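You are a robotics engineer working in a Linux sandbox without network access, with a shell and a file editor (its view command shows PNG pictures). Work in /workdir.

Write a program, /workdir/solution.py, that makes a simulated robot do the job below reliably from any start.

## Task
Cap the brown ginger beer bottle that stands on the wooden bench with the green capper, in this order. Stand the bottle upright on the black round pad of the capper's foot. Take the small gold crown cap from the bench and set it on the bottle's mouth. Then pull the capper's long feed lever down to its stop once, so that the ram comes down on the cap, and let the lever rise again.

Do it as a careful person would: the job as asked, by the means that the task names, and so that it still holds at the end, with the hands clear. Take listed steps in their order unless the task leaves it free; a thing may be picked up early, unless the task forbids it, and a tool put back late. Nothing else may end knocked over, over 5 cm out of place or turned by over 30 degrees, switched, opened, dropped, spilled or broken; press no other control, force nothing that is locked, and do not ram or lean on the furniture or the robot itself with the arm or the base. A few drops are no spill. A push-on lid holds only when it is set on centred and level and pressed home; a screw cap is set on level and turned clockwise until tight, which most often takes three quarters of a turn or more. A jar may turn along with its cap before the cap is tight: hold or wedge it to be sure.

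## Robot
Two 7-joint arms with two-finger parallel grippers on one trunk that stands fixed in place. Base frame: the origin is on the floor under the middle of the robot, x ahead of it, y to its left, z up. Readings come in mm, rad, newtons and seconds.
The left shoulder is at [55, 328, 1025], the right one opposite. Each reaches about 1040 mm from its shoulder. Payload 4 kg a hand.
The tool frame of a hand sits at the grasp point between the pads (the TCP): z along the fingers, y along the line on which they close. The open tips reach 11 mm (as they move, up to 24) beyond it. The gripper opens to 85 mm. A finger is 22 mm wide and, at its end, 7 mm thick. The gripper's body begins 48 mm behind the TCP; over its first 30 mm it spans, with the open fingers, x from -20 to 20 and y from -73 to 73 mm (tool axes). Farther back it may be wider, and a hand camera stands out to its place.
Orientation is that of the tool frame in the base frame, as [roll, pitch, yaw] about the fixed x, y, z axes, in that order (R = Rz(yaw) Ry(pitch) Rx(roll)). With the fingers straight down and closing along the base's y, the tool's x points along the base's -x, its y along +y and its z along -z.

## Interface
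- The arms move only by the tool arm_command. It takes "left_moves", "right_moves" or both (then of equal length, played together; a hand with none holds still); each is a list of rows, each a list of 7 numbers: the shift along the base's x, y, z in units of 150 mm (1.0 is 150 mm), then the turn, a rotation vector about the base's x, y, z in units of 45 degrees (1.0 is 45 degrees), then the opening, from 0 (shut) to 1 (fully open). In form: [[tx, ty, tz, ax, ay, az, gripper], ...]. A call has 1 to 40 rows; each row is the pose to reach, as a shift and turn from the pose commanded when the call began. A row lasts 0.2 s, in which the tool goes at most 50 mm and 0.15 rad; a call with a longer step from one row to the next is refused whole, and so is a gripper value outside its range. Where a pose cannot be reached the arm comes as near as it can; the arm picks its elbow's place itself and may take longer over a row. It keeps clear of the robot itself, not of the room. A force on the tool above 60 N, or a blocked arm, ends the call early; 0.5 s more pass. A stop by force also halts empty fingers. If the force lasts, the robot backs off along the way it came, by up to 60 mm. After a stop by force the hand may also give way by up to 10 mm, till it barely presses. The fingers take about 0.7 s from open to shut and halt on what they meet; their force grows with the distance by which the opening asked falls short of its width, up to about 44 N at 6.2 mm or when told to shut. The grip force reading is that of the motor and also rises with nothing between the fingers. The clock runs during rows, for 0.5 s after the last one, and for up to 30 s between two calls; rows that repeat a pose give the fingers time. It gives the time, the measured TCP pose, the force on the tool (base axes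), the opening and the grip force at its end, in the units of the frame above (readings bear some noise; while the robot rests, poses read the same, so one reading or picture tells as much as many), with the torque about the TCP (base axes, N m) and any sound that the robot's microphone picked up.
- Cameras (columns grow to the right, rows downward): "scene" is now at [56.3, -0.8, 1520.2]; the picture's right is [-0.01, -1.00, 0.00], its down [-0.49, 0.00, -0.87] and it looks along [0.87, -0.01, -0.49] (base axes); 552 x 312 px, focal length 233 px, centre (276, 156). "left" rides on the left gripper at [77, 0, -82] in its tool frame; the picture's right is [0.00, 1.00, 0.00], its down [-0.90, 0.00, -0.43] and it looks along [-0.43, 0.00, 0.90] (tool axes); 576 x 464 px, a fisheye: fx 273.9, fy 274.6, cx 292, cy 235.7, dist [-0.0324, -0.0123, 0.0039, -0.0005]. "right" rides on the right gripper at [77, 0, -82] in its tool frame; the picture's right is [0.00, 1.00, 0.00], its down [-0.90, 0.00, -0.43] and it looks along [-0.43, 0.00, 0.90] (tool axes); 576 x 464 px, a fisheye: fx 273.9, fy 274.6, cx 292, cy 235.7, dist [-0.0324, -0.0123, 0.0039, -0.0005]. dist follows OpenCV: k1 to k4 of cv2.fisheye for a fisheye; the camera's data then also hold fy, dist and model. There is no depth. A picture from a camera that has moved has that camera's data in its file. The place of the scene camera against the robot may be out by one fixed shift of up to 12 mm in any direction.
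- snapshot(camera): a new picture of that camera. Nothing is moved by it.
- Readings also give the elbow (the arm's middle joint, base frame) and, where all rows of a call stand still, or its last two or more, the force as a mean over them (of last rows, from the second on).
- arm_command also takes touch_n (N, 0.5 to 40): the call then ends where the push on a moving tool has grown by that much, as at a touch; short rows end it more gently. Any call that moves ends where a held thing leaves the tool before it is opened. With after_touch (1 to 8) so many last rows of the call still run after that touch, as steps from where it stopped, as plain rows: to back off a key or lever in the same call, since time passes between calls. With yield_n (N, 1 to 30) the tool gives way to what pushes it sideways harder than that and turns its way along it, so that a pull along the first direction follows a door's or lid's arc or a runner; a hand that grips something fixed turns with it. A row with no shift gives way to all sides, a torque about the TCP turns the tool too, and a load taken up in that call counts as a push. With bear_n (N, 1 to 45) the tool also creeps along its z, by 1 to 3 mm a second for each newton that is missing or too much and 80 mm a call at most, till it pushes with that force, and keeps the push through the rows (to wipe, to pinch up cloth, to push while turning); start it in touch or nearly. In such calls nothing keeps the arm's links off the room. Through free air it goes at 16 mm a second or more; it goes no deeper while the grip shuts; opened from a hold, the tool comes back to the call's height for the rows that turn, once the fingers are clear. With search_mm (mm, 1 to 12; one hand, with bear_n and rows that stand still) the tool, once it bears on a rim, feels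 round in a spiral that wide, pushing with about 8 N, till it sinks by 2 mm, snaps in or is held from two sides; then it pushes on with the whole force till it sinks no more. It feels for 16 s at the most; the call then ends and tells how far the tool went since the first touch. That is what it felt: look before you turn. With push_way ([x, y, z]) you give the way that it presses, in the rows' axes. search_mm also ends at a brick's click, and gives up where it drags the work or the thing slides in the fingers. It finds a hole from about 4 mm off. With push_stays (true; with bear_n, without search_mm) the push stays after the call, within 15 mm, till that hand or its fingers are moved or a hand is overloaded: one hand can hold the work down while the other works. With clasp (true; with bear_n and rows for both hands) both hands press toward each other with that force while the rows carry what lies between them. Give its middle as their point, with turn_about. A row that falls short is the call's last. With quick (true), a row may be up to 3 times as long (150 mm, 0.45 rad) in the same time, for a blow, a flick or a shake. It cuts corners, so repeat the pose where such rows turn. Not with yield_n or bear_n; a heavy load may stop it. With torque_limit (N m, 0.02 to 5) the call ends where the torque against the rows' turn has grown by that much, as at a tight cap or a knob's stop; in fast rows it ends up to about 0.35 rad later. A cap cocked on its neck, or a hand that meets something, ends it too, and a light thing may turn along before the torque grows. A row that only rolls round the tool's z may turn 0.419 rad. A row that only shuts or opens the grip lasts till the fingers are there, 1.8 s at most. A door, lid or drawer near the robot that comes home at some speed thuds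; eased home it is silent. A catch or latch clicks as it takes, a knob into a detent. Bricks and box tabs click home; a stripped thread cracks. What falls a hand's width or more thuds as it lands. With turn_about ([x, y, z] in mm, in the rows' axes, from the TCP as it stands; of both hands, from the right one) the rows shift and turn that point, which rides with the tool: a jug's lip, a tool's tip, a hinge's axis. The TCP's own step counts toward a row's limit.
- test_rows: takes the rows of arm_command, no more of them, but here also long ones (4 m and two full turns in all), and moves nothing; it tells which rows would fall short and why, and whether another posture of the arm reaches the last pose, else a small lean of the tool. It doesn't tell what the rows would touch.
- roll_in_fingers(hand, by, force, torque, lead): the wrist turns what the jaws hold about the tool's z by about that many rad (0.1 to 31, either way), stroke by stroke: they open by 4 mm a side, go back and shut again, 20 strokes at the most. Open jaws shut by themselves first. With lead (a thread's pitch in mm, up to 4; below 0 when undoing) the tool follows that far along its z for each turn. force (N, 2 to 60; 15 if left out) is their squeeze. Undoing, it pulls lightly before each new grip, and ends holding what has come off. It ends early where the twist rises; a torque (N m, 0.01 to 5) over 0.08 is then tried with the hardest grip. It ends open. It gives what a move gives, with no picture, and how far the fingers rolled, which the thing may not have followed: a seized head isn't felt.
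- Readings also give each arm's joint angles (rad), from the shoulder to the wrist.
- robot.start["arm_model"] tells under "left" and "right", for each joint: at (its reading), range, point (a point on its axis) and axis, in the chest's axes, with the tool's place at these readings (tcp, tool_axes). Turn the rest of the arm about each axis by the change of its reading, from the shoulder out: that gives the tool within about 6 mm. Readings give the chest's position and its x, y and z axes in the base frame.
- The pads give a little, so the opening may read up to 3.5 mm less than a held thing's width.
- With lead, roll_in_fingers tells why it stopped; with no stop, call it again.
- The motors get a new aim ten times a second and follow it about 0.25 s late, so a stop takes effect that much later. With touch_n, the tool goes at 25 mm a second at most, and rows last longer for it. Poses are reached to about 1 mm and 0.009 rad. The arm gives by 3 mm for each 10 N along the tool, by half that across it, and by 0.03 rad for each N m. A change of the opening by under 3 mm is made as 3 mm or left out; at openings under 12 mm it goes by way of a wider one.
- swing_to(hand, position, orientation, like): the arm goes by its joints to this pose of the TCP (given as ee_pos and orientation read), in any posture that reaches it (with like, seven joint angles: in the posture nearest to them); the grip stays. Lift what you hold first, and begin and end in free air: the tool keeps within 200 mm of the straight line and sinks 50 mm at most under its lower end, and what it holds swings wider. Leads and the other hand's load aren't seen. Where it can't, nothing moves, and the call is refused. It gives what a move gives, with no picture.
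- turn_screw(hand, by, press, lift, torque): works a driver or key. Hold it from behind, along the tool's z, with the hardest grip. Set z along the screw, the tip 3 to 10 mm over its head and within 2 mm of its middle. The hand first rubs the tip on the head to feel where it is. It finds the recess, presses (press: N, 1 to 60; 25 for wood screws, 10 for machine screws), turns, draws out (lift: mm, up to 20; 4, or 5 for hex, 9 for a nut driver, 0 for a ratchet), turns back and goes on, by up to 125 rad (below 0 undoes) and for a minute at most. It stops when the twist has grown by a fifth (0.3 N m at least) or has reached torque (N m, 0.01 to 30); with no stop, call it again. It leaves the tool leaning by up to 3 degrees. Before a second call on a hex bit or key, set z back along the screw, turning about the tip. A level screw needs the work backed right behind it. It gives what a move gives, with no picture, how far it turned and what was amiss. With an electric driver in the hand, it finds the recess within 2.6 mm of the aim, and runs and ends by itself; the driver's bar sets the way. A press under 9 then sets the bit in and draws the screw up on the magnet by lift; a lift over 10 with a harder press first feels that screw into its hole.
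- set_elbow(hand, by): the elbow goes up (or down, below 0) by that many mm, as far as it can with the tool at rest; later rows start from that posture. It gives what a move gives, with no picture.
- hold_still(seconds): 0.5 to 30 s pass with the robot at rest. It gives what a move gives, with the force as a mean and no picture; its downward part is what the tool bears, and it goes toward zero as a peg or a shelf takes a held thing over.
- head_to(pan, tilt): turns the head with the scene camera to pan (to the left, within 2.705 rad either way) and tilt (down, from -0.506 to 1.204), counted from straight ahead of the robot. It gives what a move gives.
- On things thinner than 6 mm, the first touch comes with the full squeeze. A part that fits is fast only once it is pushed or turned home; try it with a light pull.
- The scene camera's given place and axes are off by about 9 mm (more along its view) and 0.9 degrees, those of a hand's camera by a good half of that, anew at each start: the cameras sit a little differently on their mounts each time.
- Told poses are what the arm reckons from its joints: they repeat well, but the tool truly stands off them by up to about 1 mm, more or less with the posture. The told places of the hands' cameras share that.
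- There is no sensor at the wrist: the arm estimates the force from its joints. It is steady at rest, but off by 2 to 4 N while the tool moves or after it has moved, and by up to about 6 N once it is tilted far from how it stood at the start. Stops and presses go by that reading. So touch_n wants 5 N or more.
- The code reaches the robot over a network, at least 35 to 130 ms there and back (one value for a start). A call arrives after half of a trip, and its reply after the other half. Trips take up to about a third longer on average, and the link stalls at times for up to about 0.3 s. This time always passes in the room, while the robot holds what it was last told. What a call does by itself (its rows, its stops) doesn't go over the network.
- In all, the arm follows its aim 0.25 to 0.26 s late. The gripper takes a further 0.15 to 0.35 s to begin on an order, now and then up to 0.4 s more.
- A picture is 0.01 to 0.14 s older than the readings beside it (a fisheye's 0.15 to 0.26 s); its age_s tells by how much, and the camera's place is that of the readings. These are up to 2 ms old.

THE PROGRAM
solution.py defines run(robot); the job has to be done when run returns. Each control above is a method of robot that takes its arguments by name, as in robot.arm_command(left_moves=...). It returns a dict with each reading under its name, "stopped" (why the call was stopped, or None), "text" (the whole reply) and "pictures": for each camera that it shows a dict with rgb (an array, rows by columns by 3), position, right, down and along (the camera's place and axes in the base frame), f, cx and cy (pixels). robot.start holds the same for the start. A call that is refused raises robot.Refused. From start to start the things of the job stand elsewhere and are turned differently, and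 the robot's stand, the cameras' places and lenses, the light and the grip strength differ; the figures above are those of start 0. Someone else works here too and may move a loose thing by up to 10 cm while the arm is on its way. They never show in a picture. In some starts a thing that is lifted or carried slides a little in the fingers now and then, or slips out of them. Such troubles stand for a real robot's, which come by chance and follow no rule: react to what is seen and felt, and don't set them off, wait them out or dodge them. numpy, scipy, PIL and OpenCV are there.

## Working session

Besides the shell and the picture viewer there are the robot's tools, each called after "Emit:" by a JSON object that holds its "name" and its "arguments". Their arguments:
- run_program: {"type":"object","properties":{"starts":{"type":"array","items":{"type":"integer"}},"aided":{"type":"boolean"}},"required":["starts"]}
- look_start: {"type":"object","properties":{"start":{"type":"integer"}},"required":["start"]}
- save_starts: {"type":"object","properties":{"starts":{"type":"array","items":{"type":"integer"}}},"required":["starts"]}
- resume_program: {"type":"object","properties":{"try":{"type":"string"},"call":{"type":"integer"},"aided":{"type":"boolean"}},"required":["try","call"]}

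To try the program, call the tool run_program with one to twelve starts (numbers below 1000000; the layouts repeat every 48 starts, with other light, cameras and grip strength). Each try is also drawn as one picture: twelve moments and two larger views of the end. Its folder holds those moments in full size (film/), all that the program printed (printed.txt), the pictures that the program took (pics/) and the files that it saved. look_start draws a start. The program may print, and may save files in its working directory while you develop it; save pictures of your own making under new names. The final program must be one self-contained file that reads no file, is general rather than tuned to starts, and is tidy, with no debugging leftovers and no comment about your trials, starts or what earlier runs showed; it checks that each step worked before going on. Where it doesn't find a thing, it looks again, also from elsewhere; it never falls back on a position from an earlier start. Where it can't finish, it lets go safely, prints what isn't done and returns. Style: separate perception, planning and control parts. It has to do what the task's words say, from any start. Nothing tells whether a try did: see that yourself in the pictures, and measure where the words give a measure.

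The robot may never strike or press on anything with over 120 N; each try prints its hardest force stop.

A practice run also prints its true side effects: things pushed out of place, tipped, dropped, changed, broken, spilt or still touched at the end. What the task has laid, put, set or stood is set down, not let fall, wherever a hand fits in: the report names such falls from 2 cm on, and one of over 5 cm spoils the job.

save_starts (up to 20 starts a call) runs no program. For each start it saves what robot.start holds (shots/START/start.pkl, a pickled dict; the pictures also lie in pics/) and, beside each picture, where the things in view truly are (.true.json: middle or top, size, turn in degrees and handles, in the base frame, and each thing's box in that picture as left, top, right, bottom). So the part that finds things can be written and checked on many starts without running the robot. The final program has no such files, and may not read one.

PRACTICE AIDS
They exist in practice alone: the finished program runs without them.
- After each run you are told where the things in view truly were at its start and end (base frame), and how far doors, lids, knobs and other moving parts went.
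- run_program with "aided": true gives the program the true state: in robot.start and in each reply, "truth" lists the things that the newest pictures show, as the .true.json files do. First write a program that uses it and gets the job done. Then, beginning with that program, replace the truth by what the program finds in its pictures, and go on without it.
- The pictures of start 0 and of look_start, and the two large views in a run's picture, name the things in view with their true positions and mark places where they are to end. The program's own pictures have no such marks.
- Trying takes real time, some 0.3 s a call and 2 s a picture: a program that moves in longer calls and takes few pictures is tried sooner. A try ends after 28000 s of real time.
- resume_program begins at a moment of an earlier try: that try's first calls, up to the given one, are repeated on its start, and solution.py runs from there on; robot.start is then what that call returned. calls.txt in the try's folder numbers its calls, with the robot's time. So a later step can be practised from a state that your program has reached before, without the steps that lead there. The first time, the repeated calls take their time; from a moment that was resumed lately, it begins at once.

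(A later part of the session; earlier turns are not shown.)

```bash
mkdir -p /workdir/dev; cd /workdir; cat > dev/xlib.py <<'E'
import numpy as np, pickle, time
from scipy.spatial.transform import Rotation as Rot
np.set_printoptions(precision=2,suppress=True,linewidth=150)
def Rrpy(o): return Rot.from_euler('xyz',o).as_matrix()
def rpy(R): return Rot.from_matrix(R).as_euler('xyz').tolist()
def Rz(a): return Rot.from_rotvec([0,0,a]).as_matrix()
def att(az,pitch,roll=0):
    a,p=np.radians(az),np.radians(pitch)
    z=np.array([np.cos(p)*np.cos(a),np.cos(p)*np.sin(a),-np.sin(p)])
    x=np.array([np.sin(p)*np.cos(a),np.sin(p)*np.sin(a),np.cos(p)])
    return np.column_stack([x,np.cross(z,x),z])@Rz(np.radians(roll))
class X:
    def __init__(s,robot):
        s.r=robot; s.last=robot.start; s.log=[]; s.g={'left':1,'right':1}
        T={t['name']:t for t in robot.start.get('truth',[])}
        s.T=T
        f=T['bottle capper foot']; s.Rw=Rz(np.radians(f['yaw']+90)); s.o=np.array(f['top'][:2]+[0.])
    def pose(s,h):
        return s.Rw.T@(np.array(s.last[h+'_ee_pos'])-s.o), s.Rw.T@Rrpy(s.last[h+'_orientation'])
    def room(s,p): return s.Rw.T@(np.array(p)-s.o)
    def rec(s,r,tag=''):
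        if 'left_ee_pos' in r: s.last=r
        s.log.append((tag,r)); return r
    def move(s,h,p,R=None,g=None,step=35,**kw):
        p0,R0=s.pose(h)
        if R is None: R=R0
        if g is not None: s.g[h]=g
        d=s.Rw@(np.array(p,float)-p0); w=s.Rw@Rot.from_matrix(R@R0.T).as_rotvec()
        n=int(max(1,np.ceil(np.linalg.norm(d)/step),np.ceil(np.linalg.norm(w)/0.12)))
        n=min(n,40)
        rows=[list(d*k/n/150)+list(w*k/n/(np.pi/4))+[s.g[h]] for k in range(1,n+1)]
        t=time.time()
        r=s.rec(getattr(s.r,'arm_command')(**{h+'_moves':rows},**kw),'move')
        print('move',h,np.array(p),'->',s.pose(h)[0],r['stopped'],'q',r[h+'_joint angles'],'F',r[h+'_wrist_force'],'w',r[h+'_gripper_width'],'t',r['time_s'],list(r.get('pictures',{})),round(time.time()-t,1))
        return r
    def swing(s,h,p,R,like=None):
        kw={} if like is None else {'like':list(like)}
        try: r=s.rec(s.r.swing_to(hand=h,position=list(s.Rw@np.array(p,float)+s.o),orientation=rpy(s.Rw@R),**kw),'swing')
        except s.r.Refused as e: print('refused',e); return
        print('swing',h,np.array(p),'->',s.pose(h)[0],r['stopped'],'q',r[h+'_joint angles'],'t',r['time_s'])
        return r
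    def snap(s,c,tag=''):
        return s.rec(s.r.snapshot(camera=c),'snap '+tag)
    def save(s):
        pickle.dump((s.Rw,s.o,s.log),open('log.pkl','wb'))
E
cat > dev/e1.py <<'E'
def run(robot):
    x=X(robot)
    try:
        x.move('right',[-330,-5,1200],att(0,90,180))
        r=x.move('right',[-300,0,1200],att(0,90,90))
        print(r['text'])
        x.move('right',[-300,0,1200],att(0,90,0))
        x.move('right',[-250,0,1200],att(0,30,0))
        r=x.snap('right'); print(r['text'], r.keys())
        x.move('right',[-150,0,1150],att(0,0,0)); x.snap('right')
        x.move('right',[-150,0,1330],att(0,0,0)); x.snap('right')
        x.move('right',[-200,100,1200],att(-30,10,0)); x.snap('right')
        x.move('left',[-330,550,1250],att(0,90,180))
        x.move('left',[-330,400,1200],att(-90,20,180)); x.snap('left')
        x.rec(robot.head_to(pan=-0.5,tilt=0.7)); x.snap('scene')
        x.move('right',[-200,100,1200],att(0,0,0),g=32/85); x.snap('left');x.snap('right')
        x.move('right',[-200,100,1200],att(0,0,90),g=32/85); x.snap('left');x.snap('scene')
    finally: x.save()
E
cat dev/xlib.py dev/e1.py > solution.py
```

```text
(no output)
```

Emit:
{"name": "run_program", "arguments": {"starts": [10], "aided": true}}

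```text
start 10: the program ran to its end; ended at 32 s after 22 calls; force stops 0; side effects: preserve jar tipped; preserve jar was pushed out of place; preserve jar was pushed out of place; pressed on store rack with the arm or base; picture: runs/004_start10/film.png
truly, at the start (base frame, mm): ginger beer bottle middle [460.0, -44.0, 1011.0], turned 54.0 degrees; bottle capper foot top [690.0, -330.0, 923.0], turned -90.0 degrees; crown cap middle [461.0, -243.0, 908.0], turned 0.0 degrees; left ginger beer bottle's neck top [460.0, -44.0, 1111.0], turned 54.0 degrees; bottle capper lever middle [694.0, -363.0, 1378.0], turned to -0.0 degrees (shut 0.0, open 85.0); gingham jar cover middle [548.0, 367.0, 906.0], its own corners [[631.0, 445.0, 906.0], [474.0, 450.0, 906.0], [466.0, 293.0, 906.0], [624.0, 288.0, 906.0]], 100% lying open; capper ram middle [690.0, -330.0, 1232.0], slid to -0.0 (shut 0.0, open 50.0); food tin middle [186.0, -576.0, 895.0], turned 173.0 degrees; fruit press crank middle [602.0, 80.0, 1312.0], turned to 0.0 degrees (shut 0.0, open 360.0); gingham jar cover middle [548.0, 607.0, 905.0], its own corners [[624.0, 692.0, 906.0], [467.0, 683.0, 906.0], [473.0, 526.0, 906.0], [631.0, 535.0, 906.0]], 100% lying open; fruit press plate middle [650.0, 80.0, 1250.0], slid to 0.0 (shut 0.0, open 172.0); ice cream maker switch middle [687.0, 502.0, 940.0], turned to -9.0 degrees (shut -9.0, open 9.0); can crusher ram middle [650.0, -670.0, 1166.0], slid to -0.0 (shut 0.0, open 115.0); food tin middle [84.0, -575.0, 895.0], turned 135.0 degrees; ice cream maker lid middle [797.0, 470.0, 1073.0], turned to -0.0 degrees (shut 0.0, open 100.0)
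truly, at the end (base frame, mm): ginger beer bottle middle [460.0, -44.0, 1011.0], turned 54.0 degrees; bottle capper foot top [690.0, -330.0, 923.0], turned -90.0 degrees; crown cap middle [461.0, -243.0, 908.0], turned 0.0 degrees; left ginger beer bottle's neck top [460.0, -44.0, 1111.0], turned 54.0 degrees; bottle capper lever middle [694.0, -363.0, 1378.0], turned to -0.0 degrees (shut 0.0, open 85.0); capper ram middle [690.0, -330.0, 1232.0], slid to -0.0 (shut 0.0, open 50.0); fruit press crank middle [602.0, 80.0, 1312.0], turned to 0.0 degrees (shut 0.0, open 360.0); fruit press plate middle [650.0, 80.0, 1250.0], slid to 0.0 (shut 0.0, open 172.0); jam jar middle [197.0, -576.0, 1209.0], turned 144.0 degrees; can crusher ram middle [650.0, -670.0, 1166.0], slid to -0.0 (shut 0.0, open 115.0)
truly, parts that move: bottle capper lever turns from 0 (shut) to 85 (open) degrees: -0 at the start, -0 to -0 on the way, -0 at the end; capper ram slides from 0 (shut) to 50 (open) mm: -0 at the start, -0 to -0 on the way, -0 at the end; fruit press crank turns from 0 (shut) to 360 (open) degrees: 0 at the start, 0 to 0 on the way, 0 at the end; fruit press plate slides from 0 (shut) to 172 (open) mm: 0 at the start, 0 to 0 on the way, 0 at the end; ice cream maker switch turns from -9 (shut) to 9 (open) degrees: -9 at the start, -9 to -9 on the way, -9 at the end; can crusher ram slides from 0 (shut) to 115 (open) mm: -0 at the start, -0 to -0 on the way, -0 at the end; ice cream maker lid turns from 0 (shut) to 100 (open) degrees: -0 at the start, -0 to -0 on the way, -0 at the end; can crusher lever turns from 0 (shut) to 85 (open) degrees: -0 at the start, -0 to -0 on the way, -0 at the end
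.74]
left_elbow: [81.2, 219.0, 1430.0]
right_ee_pos: [390.0, -330.4, 1200.3]
right_orientation: [3.14, -0.002, -1.574]
right_wrist_force: [-1.3, 1.5, 0.9]
right_wrist_torque: [-0.3, -0.02, -0.11]
right_gripper_width: 85.2
right_finger_force: 0.1
right_joint angles: [-2.152, -0.182, -1.833, 1.283, -0.178, 1.808, -1.302]
right_elbow: [93.9, -254.0, 1438.1]
right joints allow a turn about the tool's z of: [2.269, -4.538]
chest position: [-0.2, -0.0, 1024.8]
chest axes: [[1.0, 0.0, 0.0], [0.0, 1.0, 0.0], [0.0, 0.0, 1.0]]
head pan, tilt: [-0.178, 0.541]
move right [-300    0 1200] -> [-299.4    0.4 1200.2] None q [-2.337, -0.119, -2.122, 1.288, -0.106, 1.789, 0.187] F [1.4, 1.9, -0.6] w 85.2 t 7.9 [] 4.0
move right [-250    0 1200] -> [-250.5    0.  1199.8] None q [-2.512, 0.531, -2.789, 2.189, 0.808, 0.525, -0.74] F [-4.8, -3.5, -0.1] w 85.2 t 10.4 [] 3.2
taken dict_keys(['stopped', 'text', 'taken', 'truth', 'pictures'])
move right [-150    0 1150] -> [-250.5   -1.1 1199.5] stopped in row 1 (right hand): the arm was blocked (upper arm on something outside); the commanded pose is now the measured one q [-1.611, 0.731, -2.592, 2.18, 1.337, 1.194, -1.267] F [-5.4, 0.8, 1.5] w 85.2 t 14.5 [] 6.1
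move right [-150    0 1330] -> [-150.1    0.5 1330.1] None q [-1.48, 0.698, -2.32, 2.168, 2.1, 1.012, -1.651] F [-4.7, -1.3, 2.6] w 85.2 t 16.2 [] 2.7
move right [-200  100 1200] -> [-165.2   31.5 1296.9] stopped in row 4 (right hand): the arm was blocked (upper arm on something outside); the commanded pose is now the measured one q [-1.401, 0.464, -2.272, 2.225, 2.028, 1.211, -1.859] F [-8.2, 7.3, 2.5] w 85.2 t 18.8 [] 3.0
move left [-330  550 1250] -> [-329.8  549.7 1250.1] None q [-1.792, -0.361, -1.431, 1.107, -0.405, 2.053, -2.964] F [0.7, 0.1, 0.0] w 85.2 t 20.5 [] 1.9
move left [-330  400 1200] -> [-330.1  399.5 1200.5] None q [-0.723, 0.087, -0.661, 1.963, -1.182, 1.457, -1.122] F [1.7, -0.7, 2.4] w 85.2 t 24.3 [] 4.5
move right [-200  100 1200] -> [-171.1   38.7 1276. ] stopped in row 3 (right hand): the arm was blocked (upper arm on something outside); the commanded pose is now the measured one q [-1.318, 0.475, -2.222, 2.297, 2.079, 1.272, -1.946] F [-4.2, -0.4, 1.3] w 31.6 t 27.9 [] 2.4
move right [-200  100 1200] -> [-203.2   72.3 1229.5] stopped in row 11 (right hand): the arm was blocked (upper arm on something outside); the commanded pose is now the measured one q [-0.977, 0.559, -2.152, 2.457, 2.072, 1.559, -3.063] F [-2.9, -1.8, 1.5] w 31.6 t 31.6 [] 4.4
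```

View /workdir/runs/004_start10/film.png

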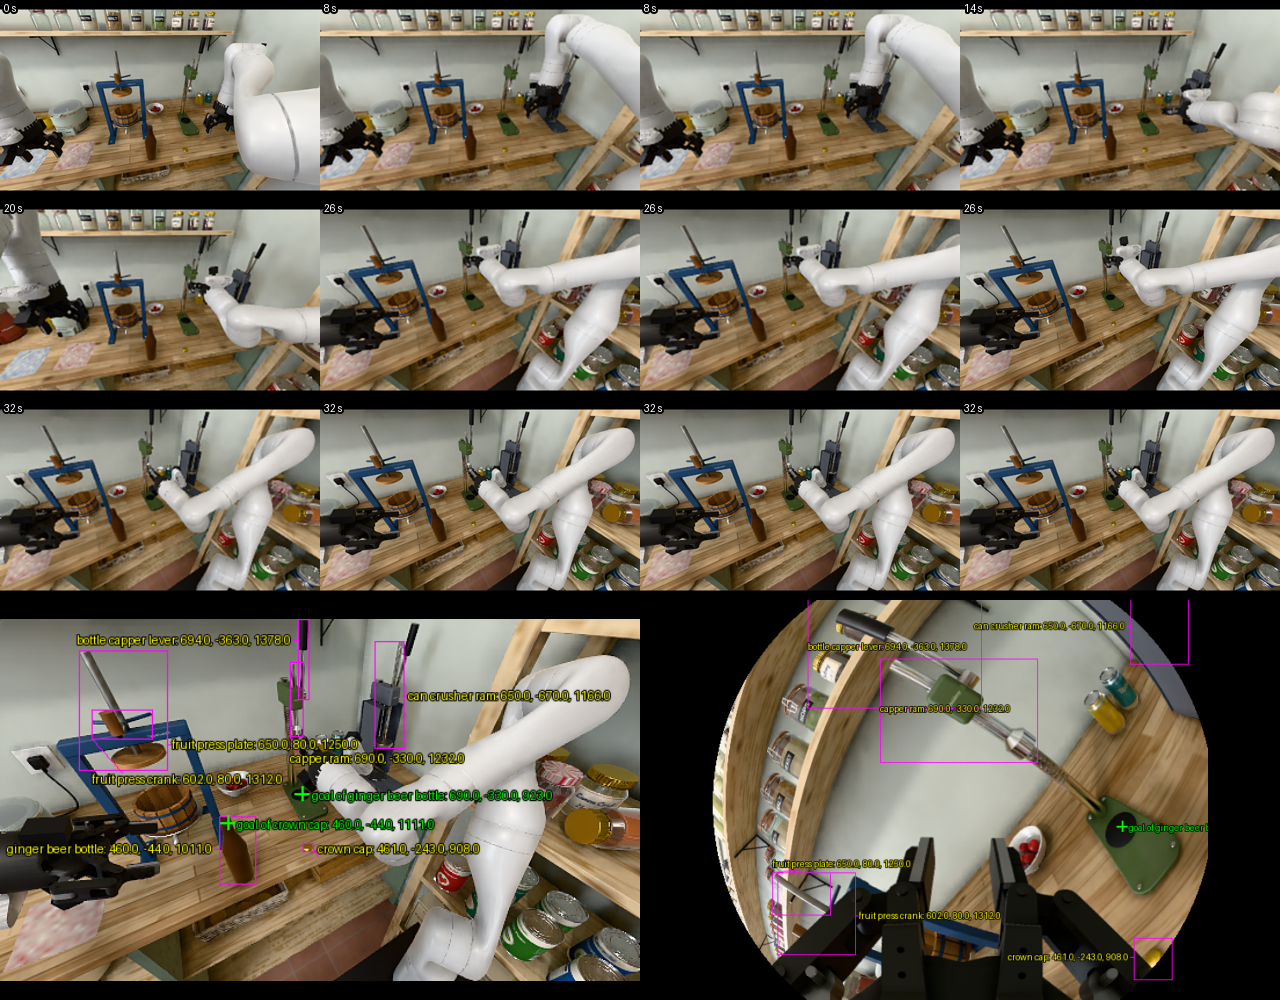

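```bash
cd /workdir/runs/004_start10; ls . film pics; cat calls.txt | cut -c1-200 | head -30; head -30 printed.txt | cut -c1-250
```

```text
.:
calls.txt
film
film.png
log.pkl
pics
printed.txt
solution.py

film:
00_0s.png
01_8s.png
02_8s.png
03_14s.png
04_20s.png
05_26s.png
06_26s.png
07_26s.png
08_32s.png
09_32s.png
10_32s.png
11_32s.png

pics:
000_left.json
000_left.png
000_right.json
000_right.png
000_scene.json
000_scene.png
006_right.json
006_right.png
009_right.json
009_right.png
011_right.json
011_right.png
013_right.json
013_right.png
017_left.json
017_left.png
020_scene.json
020_scene.png
022_left.json
022_left.png
023_right.json
023_right.png
026_left.json
026_left.png
027_scene.json
027_scene.png
1 1.2 s arm_command
2 4.5 s arm_command
3 7.9 s arm_command
4 10.4 s arm_command
5 10.5 s snapshot
6 14.5 s arm_command
7 14.6 s snapshot
8 16.2 s arm_command
9 16.2 s snapshot
10 18.8 s arm_command
11 18.9 s snapshot
12 20.5 s arm_command
13 24.3 s arm_command
14 24.4 s snapshot
15 25.6 s head_to
16 25.7 s snapshot
17 27.9 s arm_command
18 28.0 s snapshot
19 28.1 s snapshot
20 31.6 s arm_command
21 31.6 s snapshot
22 31.7 s snapshot
move right [-330   -5 1200] -> [-330.3   -4.8 1199.4] None q [-1.883, -0.342, -1.264, 1.365, -0.346, 1.864, -2.604] F [-0.7, -0.7, -0.9] w 85.2 t 1.2 [] 1.4
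move right [-300    0 1200] -> [-300.    -0.4 1200.3] None q [-2.152, -0.182, -1.833, 1.283, -0.178, 1.808, -1.302] F [-1.3, 1.5, 0.9] w 85.2 t 4.5 [] 3.8
time_s: 4.5
left_ee_pos: [373.4, 334.6, 1129.7]
left_orientation: [-3.138, 0.0, 3.14]
left_wrist_force: [0.0, -0.5, -0.6]
left_wrist_torque: [0.03, 0.17, -0.04]
left_gripper_width: 85.2
left_finger_force: 0.0
left_joint angles: [-1.861, -0.255, -1.456, 1.567, -0.255, 1.606, -2.74]
left_elbow: [81.2, 219.0, 1430.0]
right_ee_pos: [390.0, -330.4, 1200.3]
right_orientation: [3.14, -0.002, -1.574]
right_wrist_force: [-1.3, 1.5, 0.9]
right_wrist_torque: [-0.3, -0.02, -0.11]
right_gripper_width: 85.2
right_finger_force: 0.1
right_joint angles: [-2.152, -0.182, -1.833, 1.283, -0.178, 1.808, -1.302]
right_elbow: [93.9, -254.0, 1438.1]
right joints allow a turn about the tool's z of: [2.269, -4.538]
chest position: [-0.2, -0.0, 1024.8]
chest axes: [[1.0, 0.0, 0.0], [0.0, 1.0, 0.0], [0.0, 0.0, 1.0]]
head pan, tilt: [-0.178, 0.541]
move right [-300    0 1200] -> [-299.4    0.4 1200.2] None q [-2.337, -0.119, -2.122, 1.288, -0.106, 1.789, 0.187] F [1.4, 1.9, -0.6] w 85.2 t 7.9 [] 4.0
move right [-250    0 1200] -> [-250.5    0.  1199.8] None q [-2.512, 0.531, -2.789, 2.189, 0.808, 0.525, -0.74] F [-4.8, -3.5, -0.1] w 85.2 t 10.4 [] 3.2
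taken dict_keys(['stopped', 'text', 'taken', 'truth', 'pictures'])
move right [-150    0 1150] -> [-250.5   -1.1 1199.5] stopped in row 1 (right hand): the arm was blocked (upper arm on something outside); the commanded pose is now the measured one q [-1.611, 0.731, -2.592, 2.18, 1.337, 1.194, -1.267] F [-5.4, 0.8, 
move right [-150    0 1330] -> [-150.1    0.5 1330.1] None q [-1.48, 0.698, -2.32, 2.168, 2.1, 1.012, -1.651] F [-4.7, -1.3, 2.6] w 85.2 t 16.2 [] 2.7
move right [-200  100 1200] -> [-165.2   31.5 1296.9] stopped in row 4 (right hand): the arm was blocked (upper arm on something outside); the commanded pose is now the measured one q [-1.401, 0.464, -2.272, 2.225, 2.028, 1.211, -1.859] F [-8.2, 7.3,
move left [-330  550 1250] -> [-329.8  549.7 1250.1] None q [-1.792, -0.361, -1.431, 1.107, -0.405, 2.053, -2.964] F [0.7, 0.1, 0.0] w 85.2 t 20.5 [] 1.9
```

```bash
cd /workdir/runs/004_start10/pics; python3 - <<'E'
import cv2,numpy as np
n=['006_right','011_right','017_left','022_left','023_right','026_left']
ims=[cv2.imread(k+'.png') for k in n]
cv2.imwrite('/workdir/pics/a.png',np.vstack([np.hstack(ims[:3]),np.hstack(ims[3:])]))
E
```

```text
(no output)
```

View /workdir/pics/a.png

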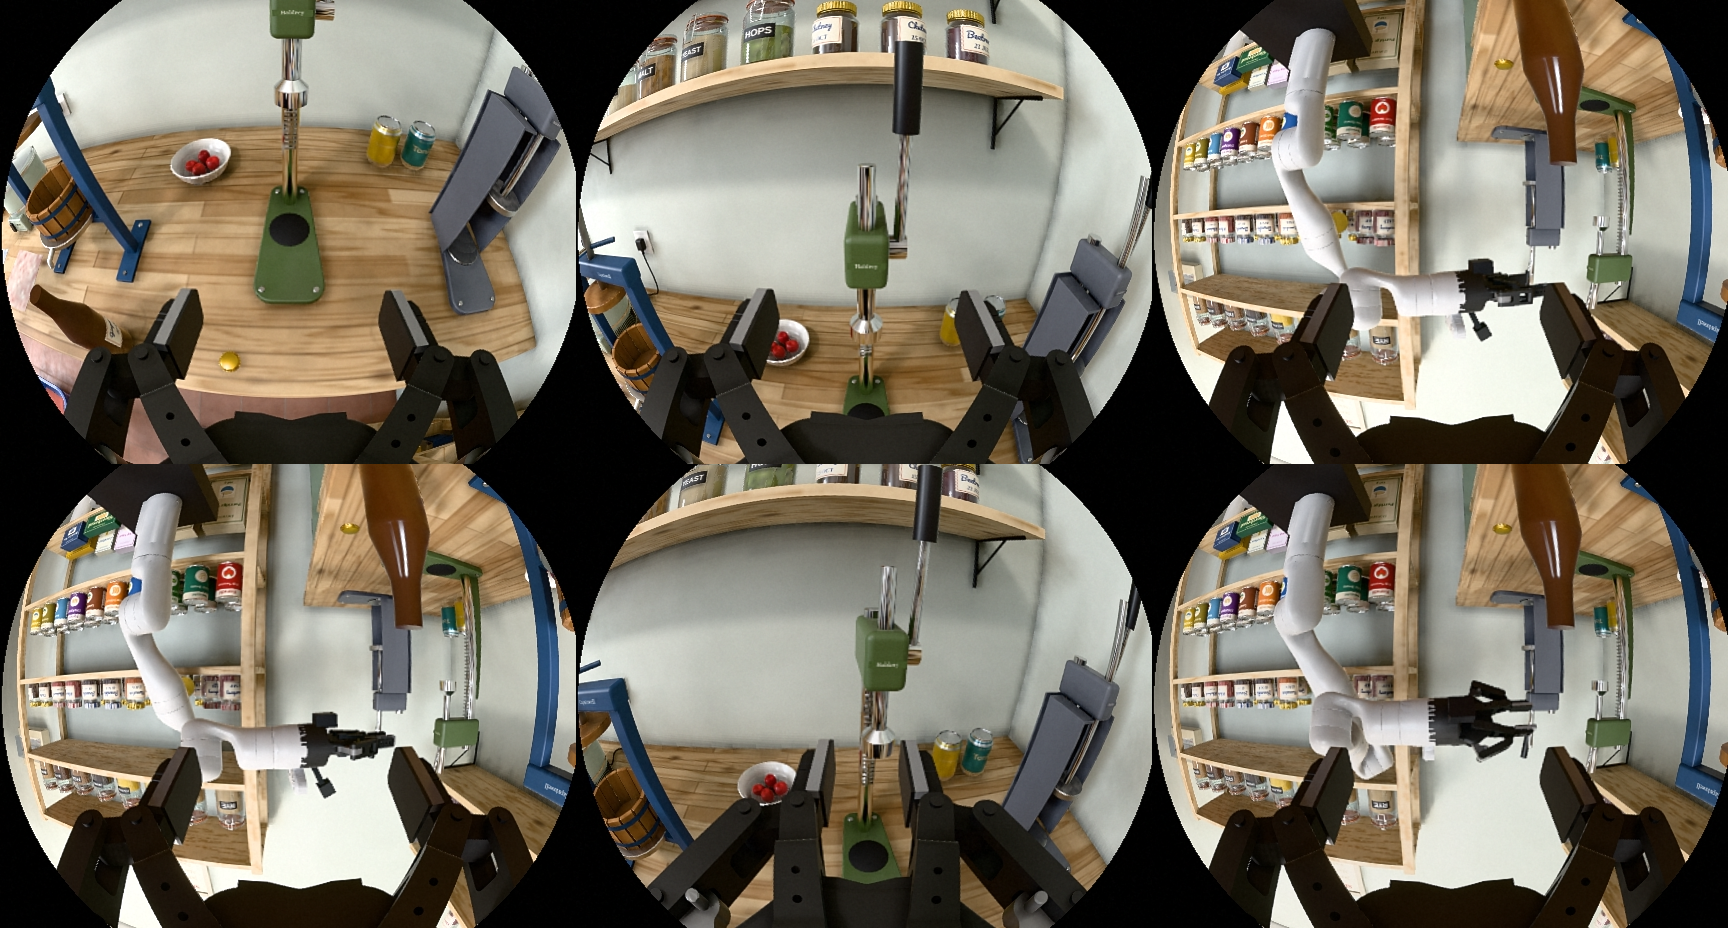

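```bash
cd /workdir; cat > dev/viz.py <<'E'
import numpy as np,cv2,pickle
from scipy.spatial.transform import Rotation as Rot
np.set_printoptions(precision=2,suppress=True,linewidth=150)
def proj(c,P):
    M=np.array([c['right'],c['down'],c['along']]); q=(np.asarray(P,float)-np.array(c['position']))@M.T
    if 'dist' in c:
        r=np.hypot(q[...,0],q[...,1]); th=np.arctan2(r,q[...,2]); k=c['dist']
        td=th*(1+k[0]*th**2+k[1]*th**4+k[2]*th**6+k[3]*th**8); s=td/np.maximum(r,1e-9)
        return np.stack([c['cx']+c['f']*q[...,0]*s,c['cy']+c['fy']*q[...,1]*s],-1)
    z=np.where(q[...,2]>1,q[...,2],1e-3)
    return np.stack([c['cx']+c['f']*q[...,0]/z,c['cy']+c['f']*q[...,1]/z],-1)
def unwarp(c,o,u,v,ur,vr,sc=3,grid=20,gain=1.0):
    us=np.arange(ur[0],ur[1],1/sc); vs=np.arange(vr[1],vr[0],-1/sc)
    U,V=np.meshgrid(us,vs)
    P=np.array(o,float)+U[...,None]*np.array(u)+V[...,None]*np.array(v)
    px=(proj(c,P)-0.5).astype(np.float32)
    im=cv2.remap(np.ascontiguousarray(c['rgb'][:,:,::-1]),px[...,0],px[...,1],cv2.INTER_CUBIC)
    im=(255*(im/255.)**gain).astype(np.uint8)
    if grid:
        ov=im.copy()
        for a in range(int(np.ceil(ur[0]/grid))*grid,int(ur[1]),grid):
            x=int(round((a-ur[0])*sc)); cv2.line(ov,(x,0),(x,im.shape[0]),(0,255,255),1)
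        for a in range(int(np.ceil(vr[0]/grid))*grid,int(vr[1]),grid):
            y=int(round((vr[1]-a)*sc)); cv2.line(ov,(0,y),(im.shape[1],y),(0,255,255),1)
        im=cv2.addWeighted(im,0.7,ov,0.3,0)
        k=max(1,int(np.ceil(36/(grid*sc))))
        for a in range(int(np.ceil(ur[0]/grid/k))*grid*k,int(ur[1]),grid*k):
            cv2.putText(im,str(a),(int(round((a-ur[0])*sc))-10,10),0,0.38,(0,0,255),1)
        for a in range(int(np.ceil(vr[0]/grid/k))*grid*k,int(vr[1]),grid*k):
            cv2.putText(im,str(a),(0,int(round((vr[1]-a)*sc))+4),0,0.38,(0,0,255),1)
    return im
def hcat(ims):
    h=max(i.shape[0] for i in ims); return np.hstack([cv2.copyMakeBorder(i,0,h-i.shape[0],0,4,0) for i in ims])
def vcat(ims):
    w=max(i.shape[1] for i in ims); return np.vstack([cv2.copyMakeBorder(i,0,4,0,w-i.shape[1],0) for i in ims])
def load(run):
    Rw,o,log=pickle.load(open(f'/workdir/runs/{run}/log.pkl','rb'))
    out=[];last=None
    for tag,r in log:
        if 'left_ee_pos' in r: last=r
        for n,c in r.get('pictures',{}).items():
            c=dict(c); c['position']=Rw.T@(np.array(c['position'])-o)
            for k in('right','down','along'): c[k]=Rw.T@np.array(c[k])
            c['name']=n;c['tag']=tag
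            for h in('left','right'):
                if last: c[h+'_pose']=(Rw.T@(np.array(last[h+'_ee_pos'])-o),Rw.T@Rot.from_euler('xyz',last[h+'_orientation']).as_matrix()); c[h+'_q']=last[h+'_joint angles']
            out.append(c)
    return out
E
cd dev; python3 - <<'E'
from viz import *
C=load('004_start10')
for i,c in enumerate(C): print(i,c['name'],c['position'])
a=unwarp(C[0],[0,0,0],[0,-1,0],[0,0,1],(-60,80),(1100,1500),2.5,10)
b=unwarp(C[2],[0,0,0],[0,-1,0],[0,0,1],(-60,80),(1100,1500),2.5,10)
c=unwarp(C[4],[0,0,0],[1,0,0],[0,0,1],(-60,140),(1100,1500),2.5,10)
d=unwarp(C[0],[0,0,921],[0,-1,0],[1,0,0],(-100,100),(-180,160),2.5,10)
cv2.imwrite('../pics/a.png',hcat([a,b,c,d]))
ims=[]
for k in (6,8):
    p,R=C[k]['right_pose']; print(R.T@(C[k]['position']-p))
p,R=C[6]['right_pose']; ims.append(unwarp(C[6],p,R[:,2],R[:,0],(-400,60),(-100,130),3,20,0.6))
p,R=C[8]['right_pose']; ims.append(unwarp(C[8],p,R[:,2],R[:,1],(-400,60),(-100,100),3,20,0.6))
cv2.imwrite('../pics/b.png',vcat(ims))
E
```

```text
0 right [-282.4    0.1 1307.4]
1 right [-282.2    1.  1307.3]
2 right [-231.2    0.4 1407.6]
3 right [-241.7   44.1 1375.7]
4 left [-328.4  502.4 1155.6]
5 scene [-654.8  280.1 1500. ]
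6 left [-328.8  502.9 1155.7]
7 right [-249.7   51.3 1354.9]
8 left [-327.7  503.2 1155.4]
9 scene [-654.8  280.1 1500. ]
[-111.08 -443.33 -214.35]
[-398.75 -163.88 -144.26]
```

View /workdir/pics/a.png

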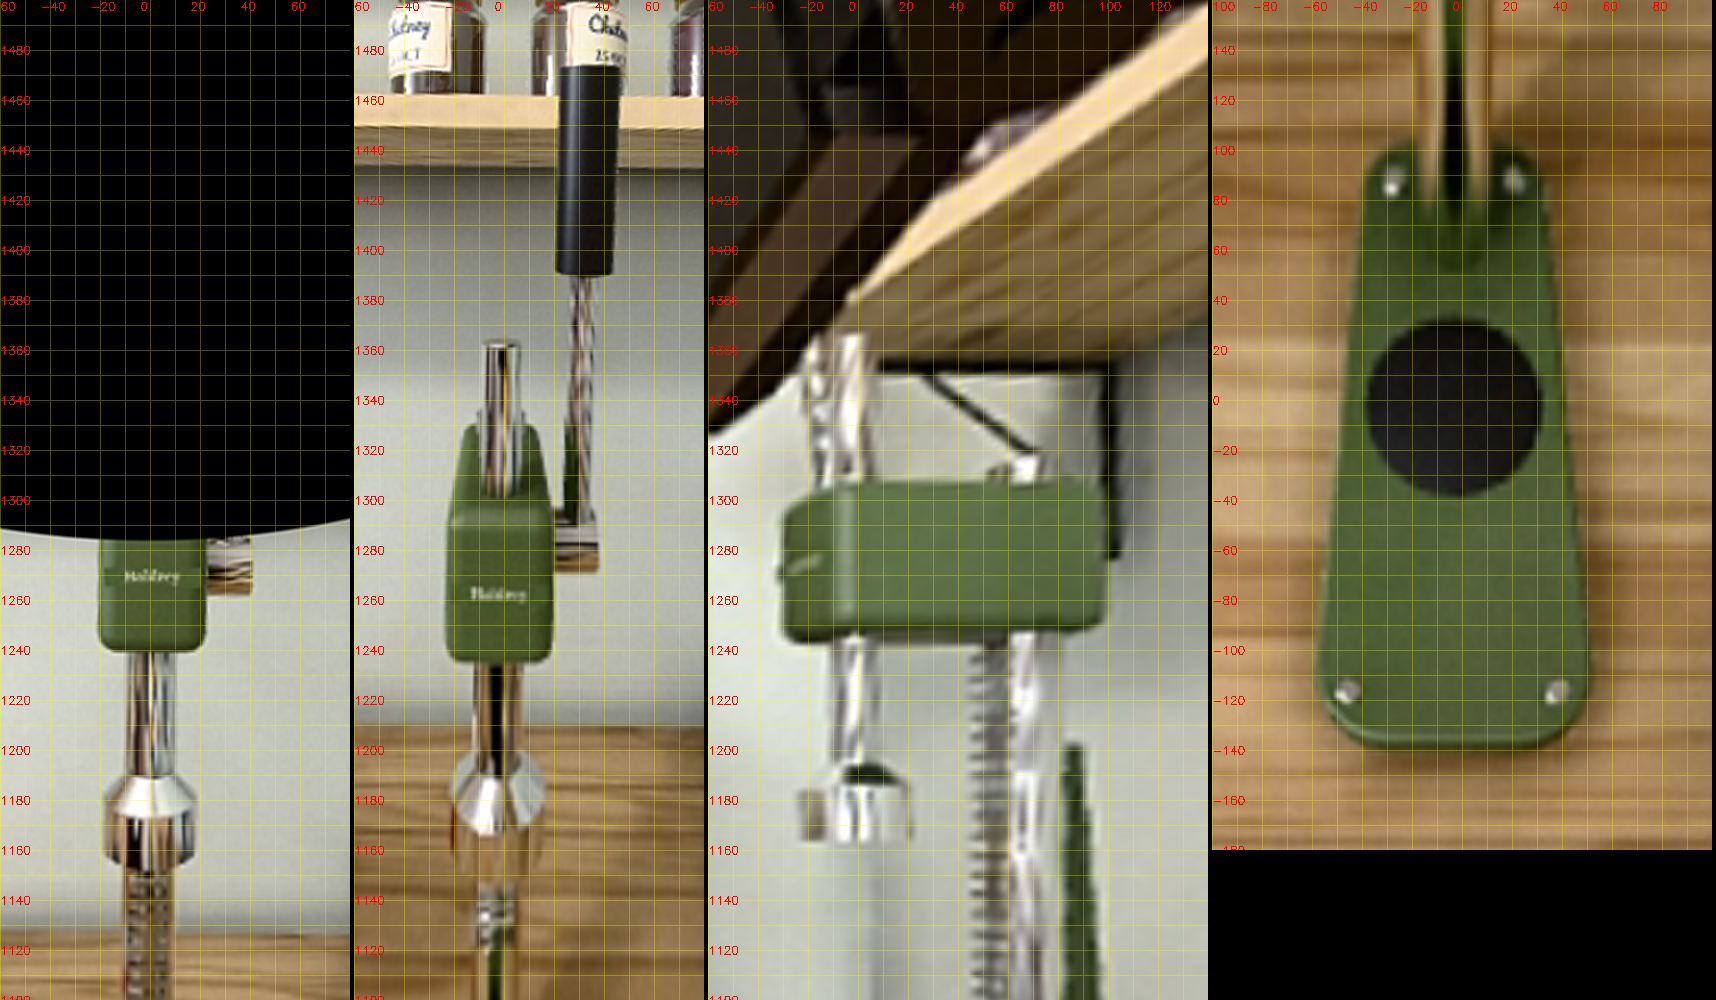

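View /workdir/pics/b.png

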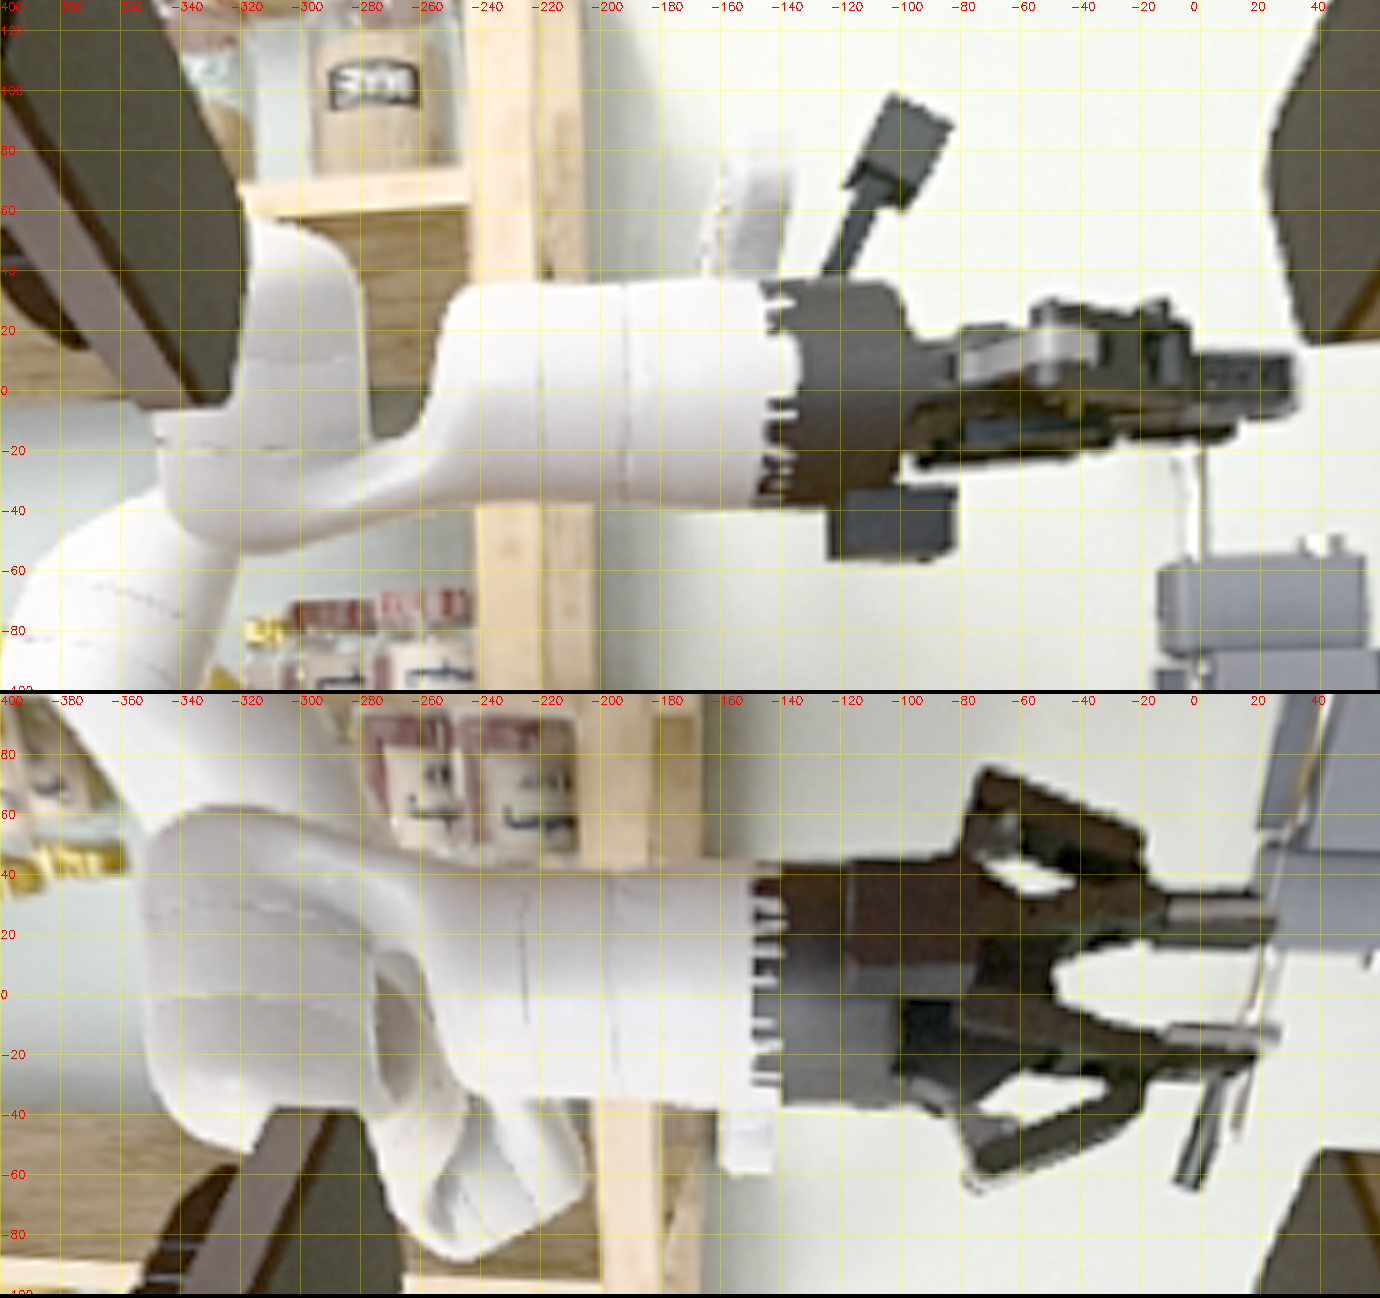

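```bash
cd /workdir/dev; cat >> viz.py <<'E'
import json
def truth(s):
    T={}
    for t in json.load(open(f'/workdir/shots/{s}/pics/000_scene.true.json'))['things']: T.setdefault(t['name'],t)
    f=T['bottle capper foot']; Rw=Rot.from_rotvec([0,0,np.radians(f['yaw']+90)]).as_matrix(); o=np.array(f['top'][:2]+[0.])
    return T,Rw,o
def shot(s,n):
    T,Rw,o=truth(s); d=pickle.load(open(f'/workdir/shots/{s}/start.pkl','rb'))
    c=dict(d['pictures'][n]); c['position']=Rw.T@(np.array(c['position'])-o)
    for k in('right','down','along'): c[k]=Rw.T@np.array(c[k])
    return c
E
python3 - <<'E'
from viz import *
C=load('004_start10')
a=unwarp(C[0],[0,0,905],[0,-1,0],[1,0,0],(-700,600),(-400,400),0.65,50)
b=unwarp(shot(10,'right'),[0,0,905],[0,-1,0],[1,0,0],(-700,600),(-400,400),0.65,50)
c=unwarp(shot(10,'left'),[0,0,905],[0,-1,0],[1,0,0],(-1200,100),(-400,400),0.65,50)
d=unwarp(shot(11,'right'),[0,0,905],[0,-1,0],[1,0,0],(-900,400),(-400,400),0.65,50)
cv2.imwrite('../pics/a.png',vcat([hcat([a,b]),hcat([c,d])]))
a=unwarp(shot(12,'scene'),[-40,0,0],[0,-1,0],[0,0,1],(-650,-200),(880,1550),1.2,20)
b=unwarp(C[4],[0,-190,0],[1,0,0],[0,0,1],(-1500,300),(600,1900),0.62,50)
cv2.imwrite('../pics/b.png',hcat([a,b]))
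E
```

```text
(no output)
```

View /workdir/pics/a.png

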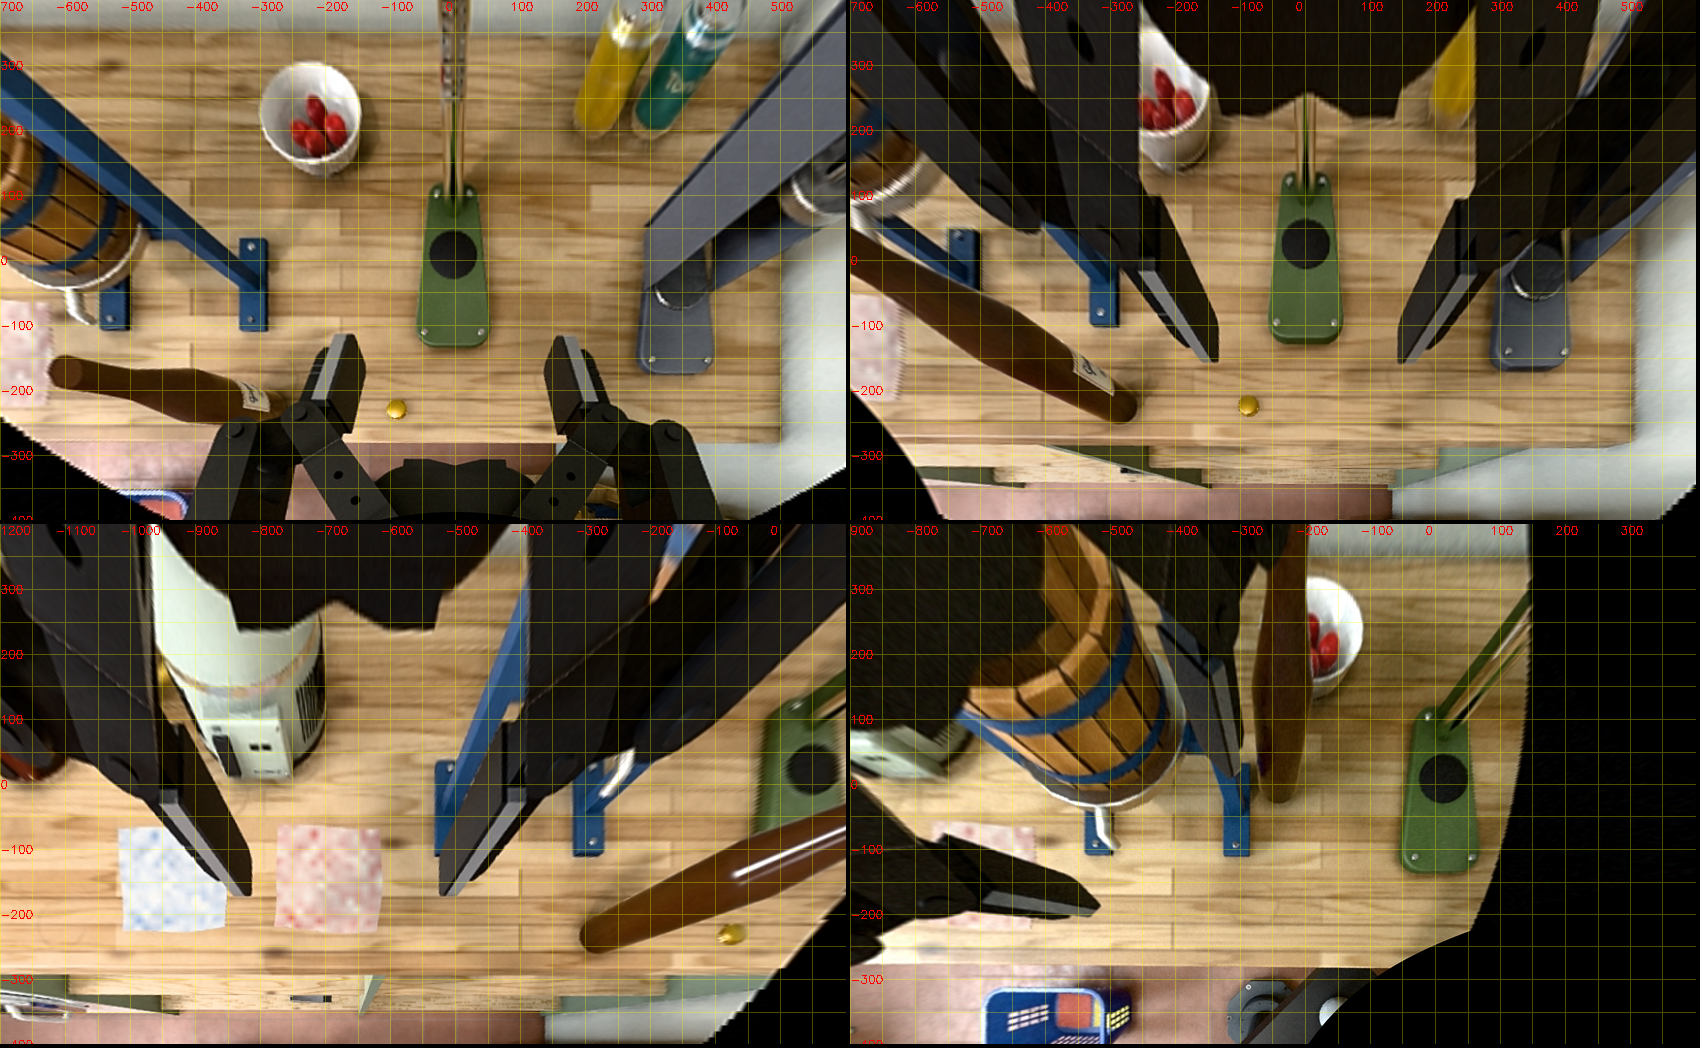

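View /workdir/pics/b.png

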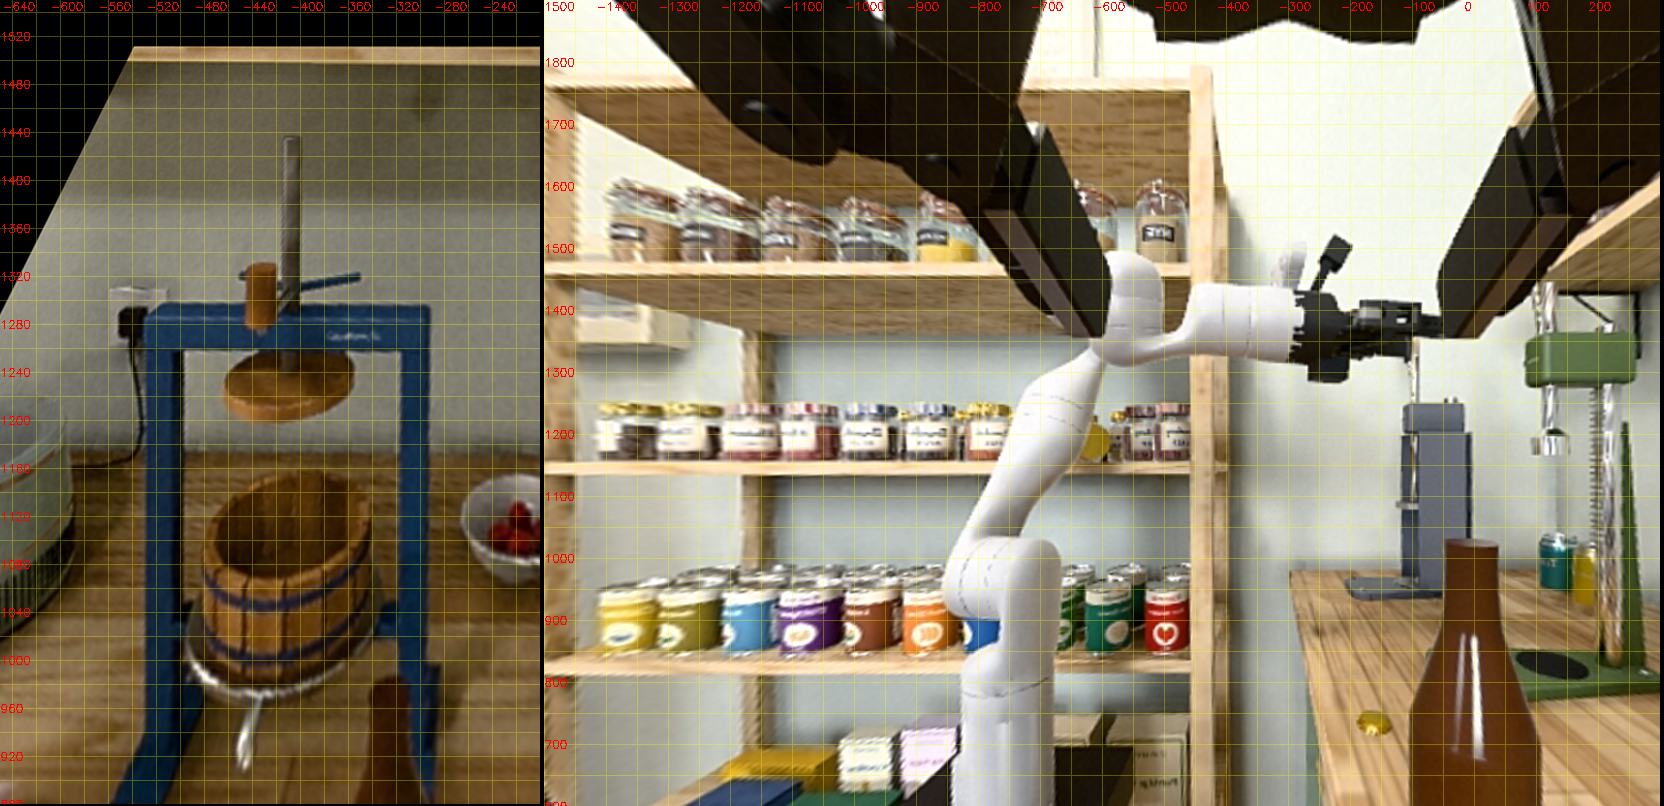

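```bash
cd /workdir/dev; cat >> viz.py <<'E'
def drawbox(im,c,lo,hi,col=(0,255,255),sc=1):
    import itertools
    B=np.array([lo,hi],float)
    for ax in range(3):
        o=[a for a in range(3) if a!=ax]
        for i,j in itertools.product((0,1),(0,1)):
            P=np.zeros((40,3)); P[:,ax]=np.linspace(lo[ax],hi[ax],40); P[:,o[0]]=B[i,o[0]]; P[:,o[1]]=B[j,o[1]]
            d=P-c['position']; ok=(d@c['along'])/np.linalg.norm(d,axis=1)>0.3
            px=(proj(c,P)*sc).astype(np.int32)
            for k in range(39):
                if ok[k] and ok[k+1]: cv2.line(im,tuple(px[k].tolist()),tuple(px[k+1].tolist()),col,1)
E
python3 - <<'E'
from viz import *
C=load('004_start10')
B=[((-1500,-500,1140),(-420,-190,1160)),((-460,-230,0),(-420,-190,1800)),((130,-290,1490),(340,1200,1512)),((-280,-500,865),(340,1500,905)),((-80,-385,905),(20,-295,1280)),((-175,-395,905),(20,-285,917)),((-55,292,905),(-25,528,1290))]
ims=[]
for c in [shot(0,'scene'),shot(6,'scene'),shot(27,'scene'),C[2],C[4],shot(0,'right')]:
    sc=1.5 if 'dist' not in c else 1.0
    im=cv2.resize(c['rgb'][:,:,::-1],None,fx=sc,fy=sc)
    for lo,hi in B: drawbox(im,c,lo,hi,sc=sc)
    ims.append(im)
cv2.imwrite('../pics/a.png',vcat([hcat(ims[:2]),hcat(ims[3:])]))
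E
```

```text
(no output)
```

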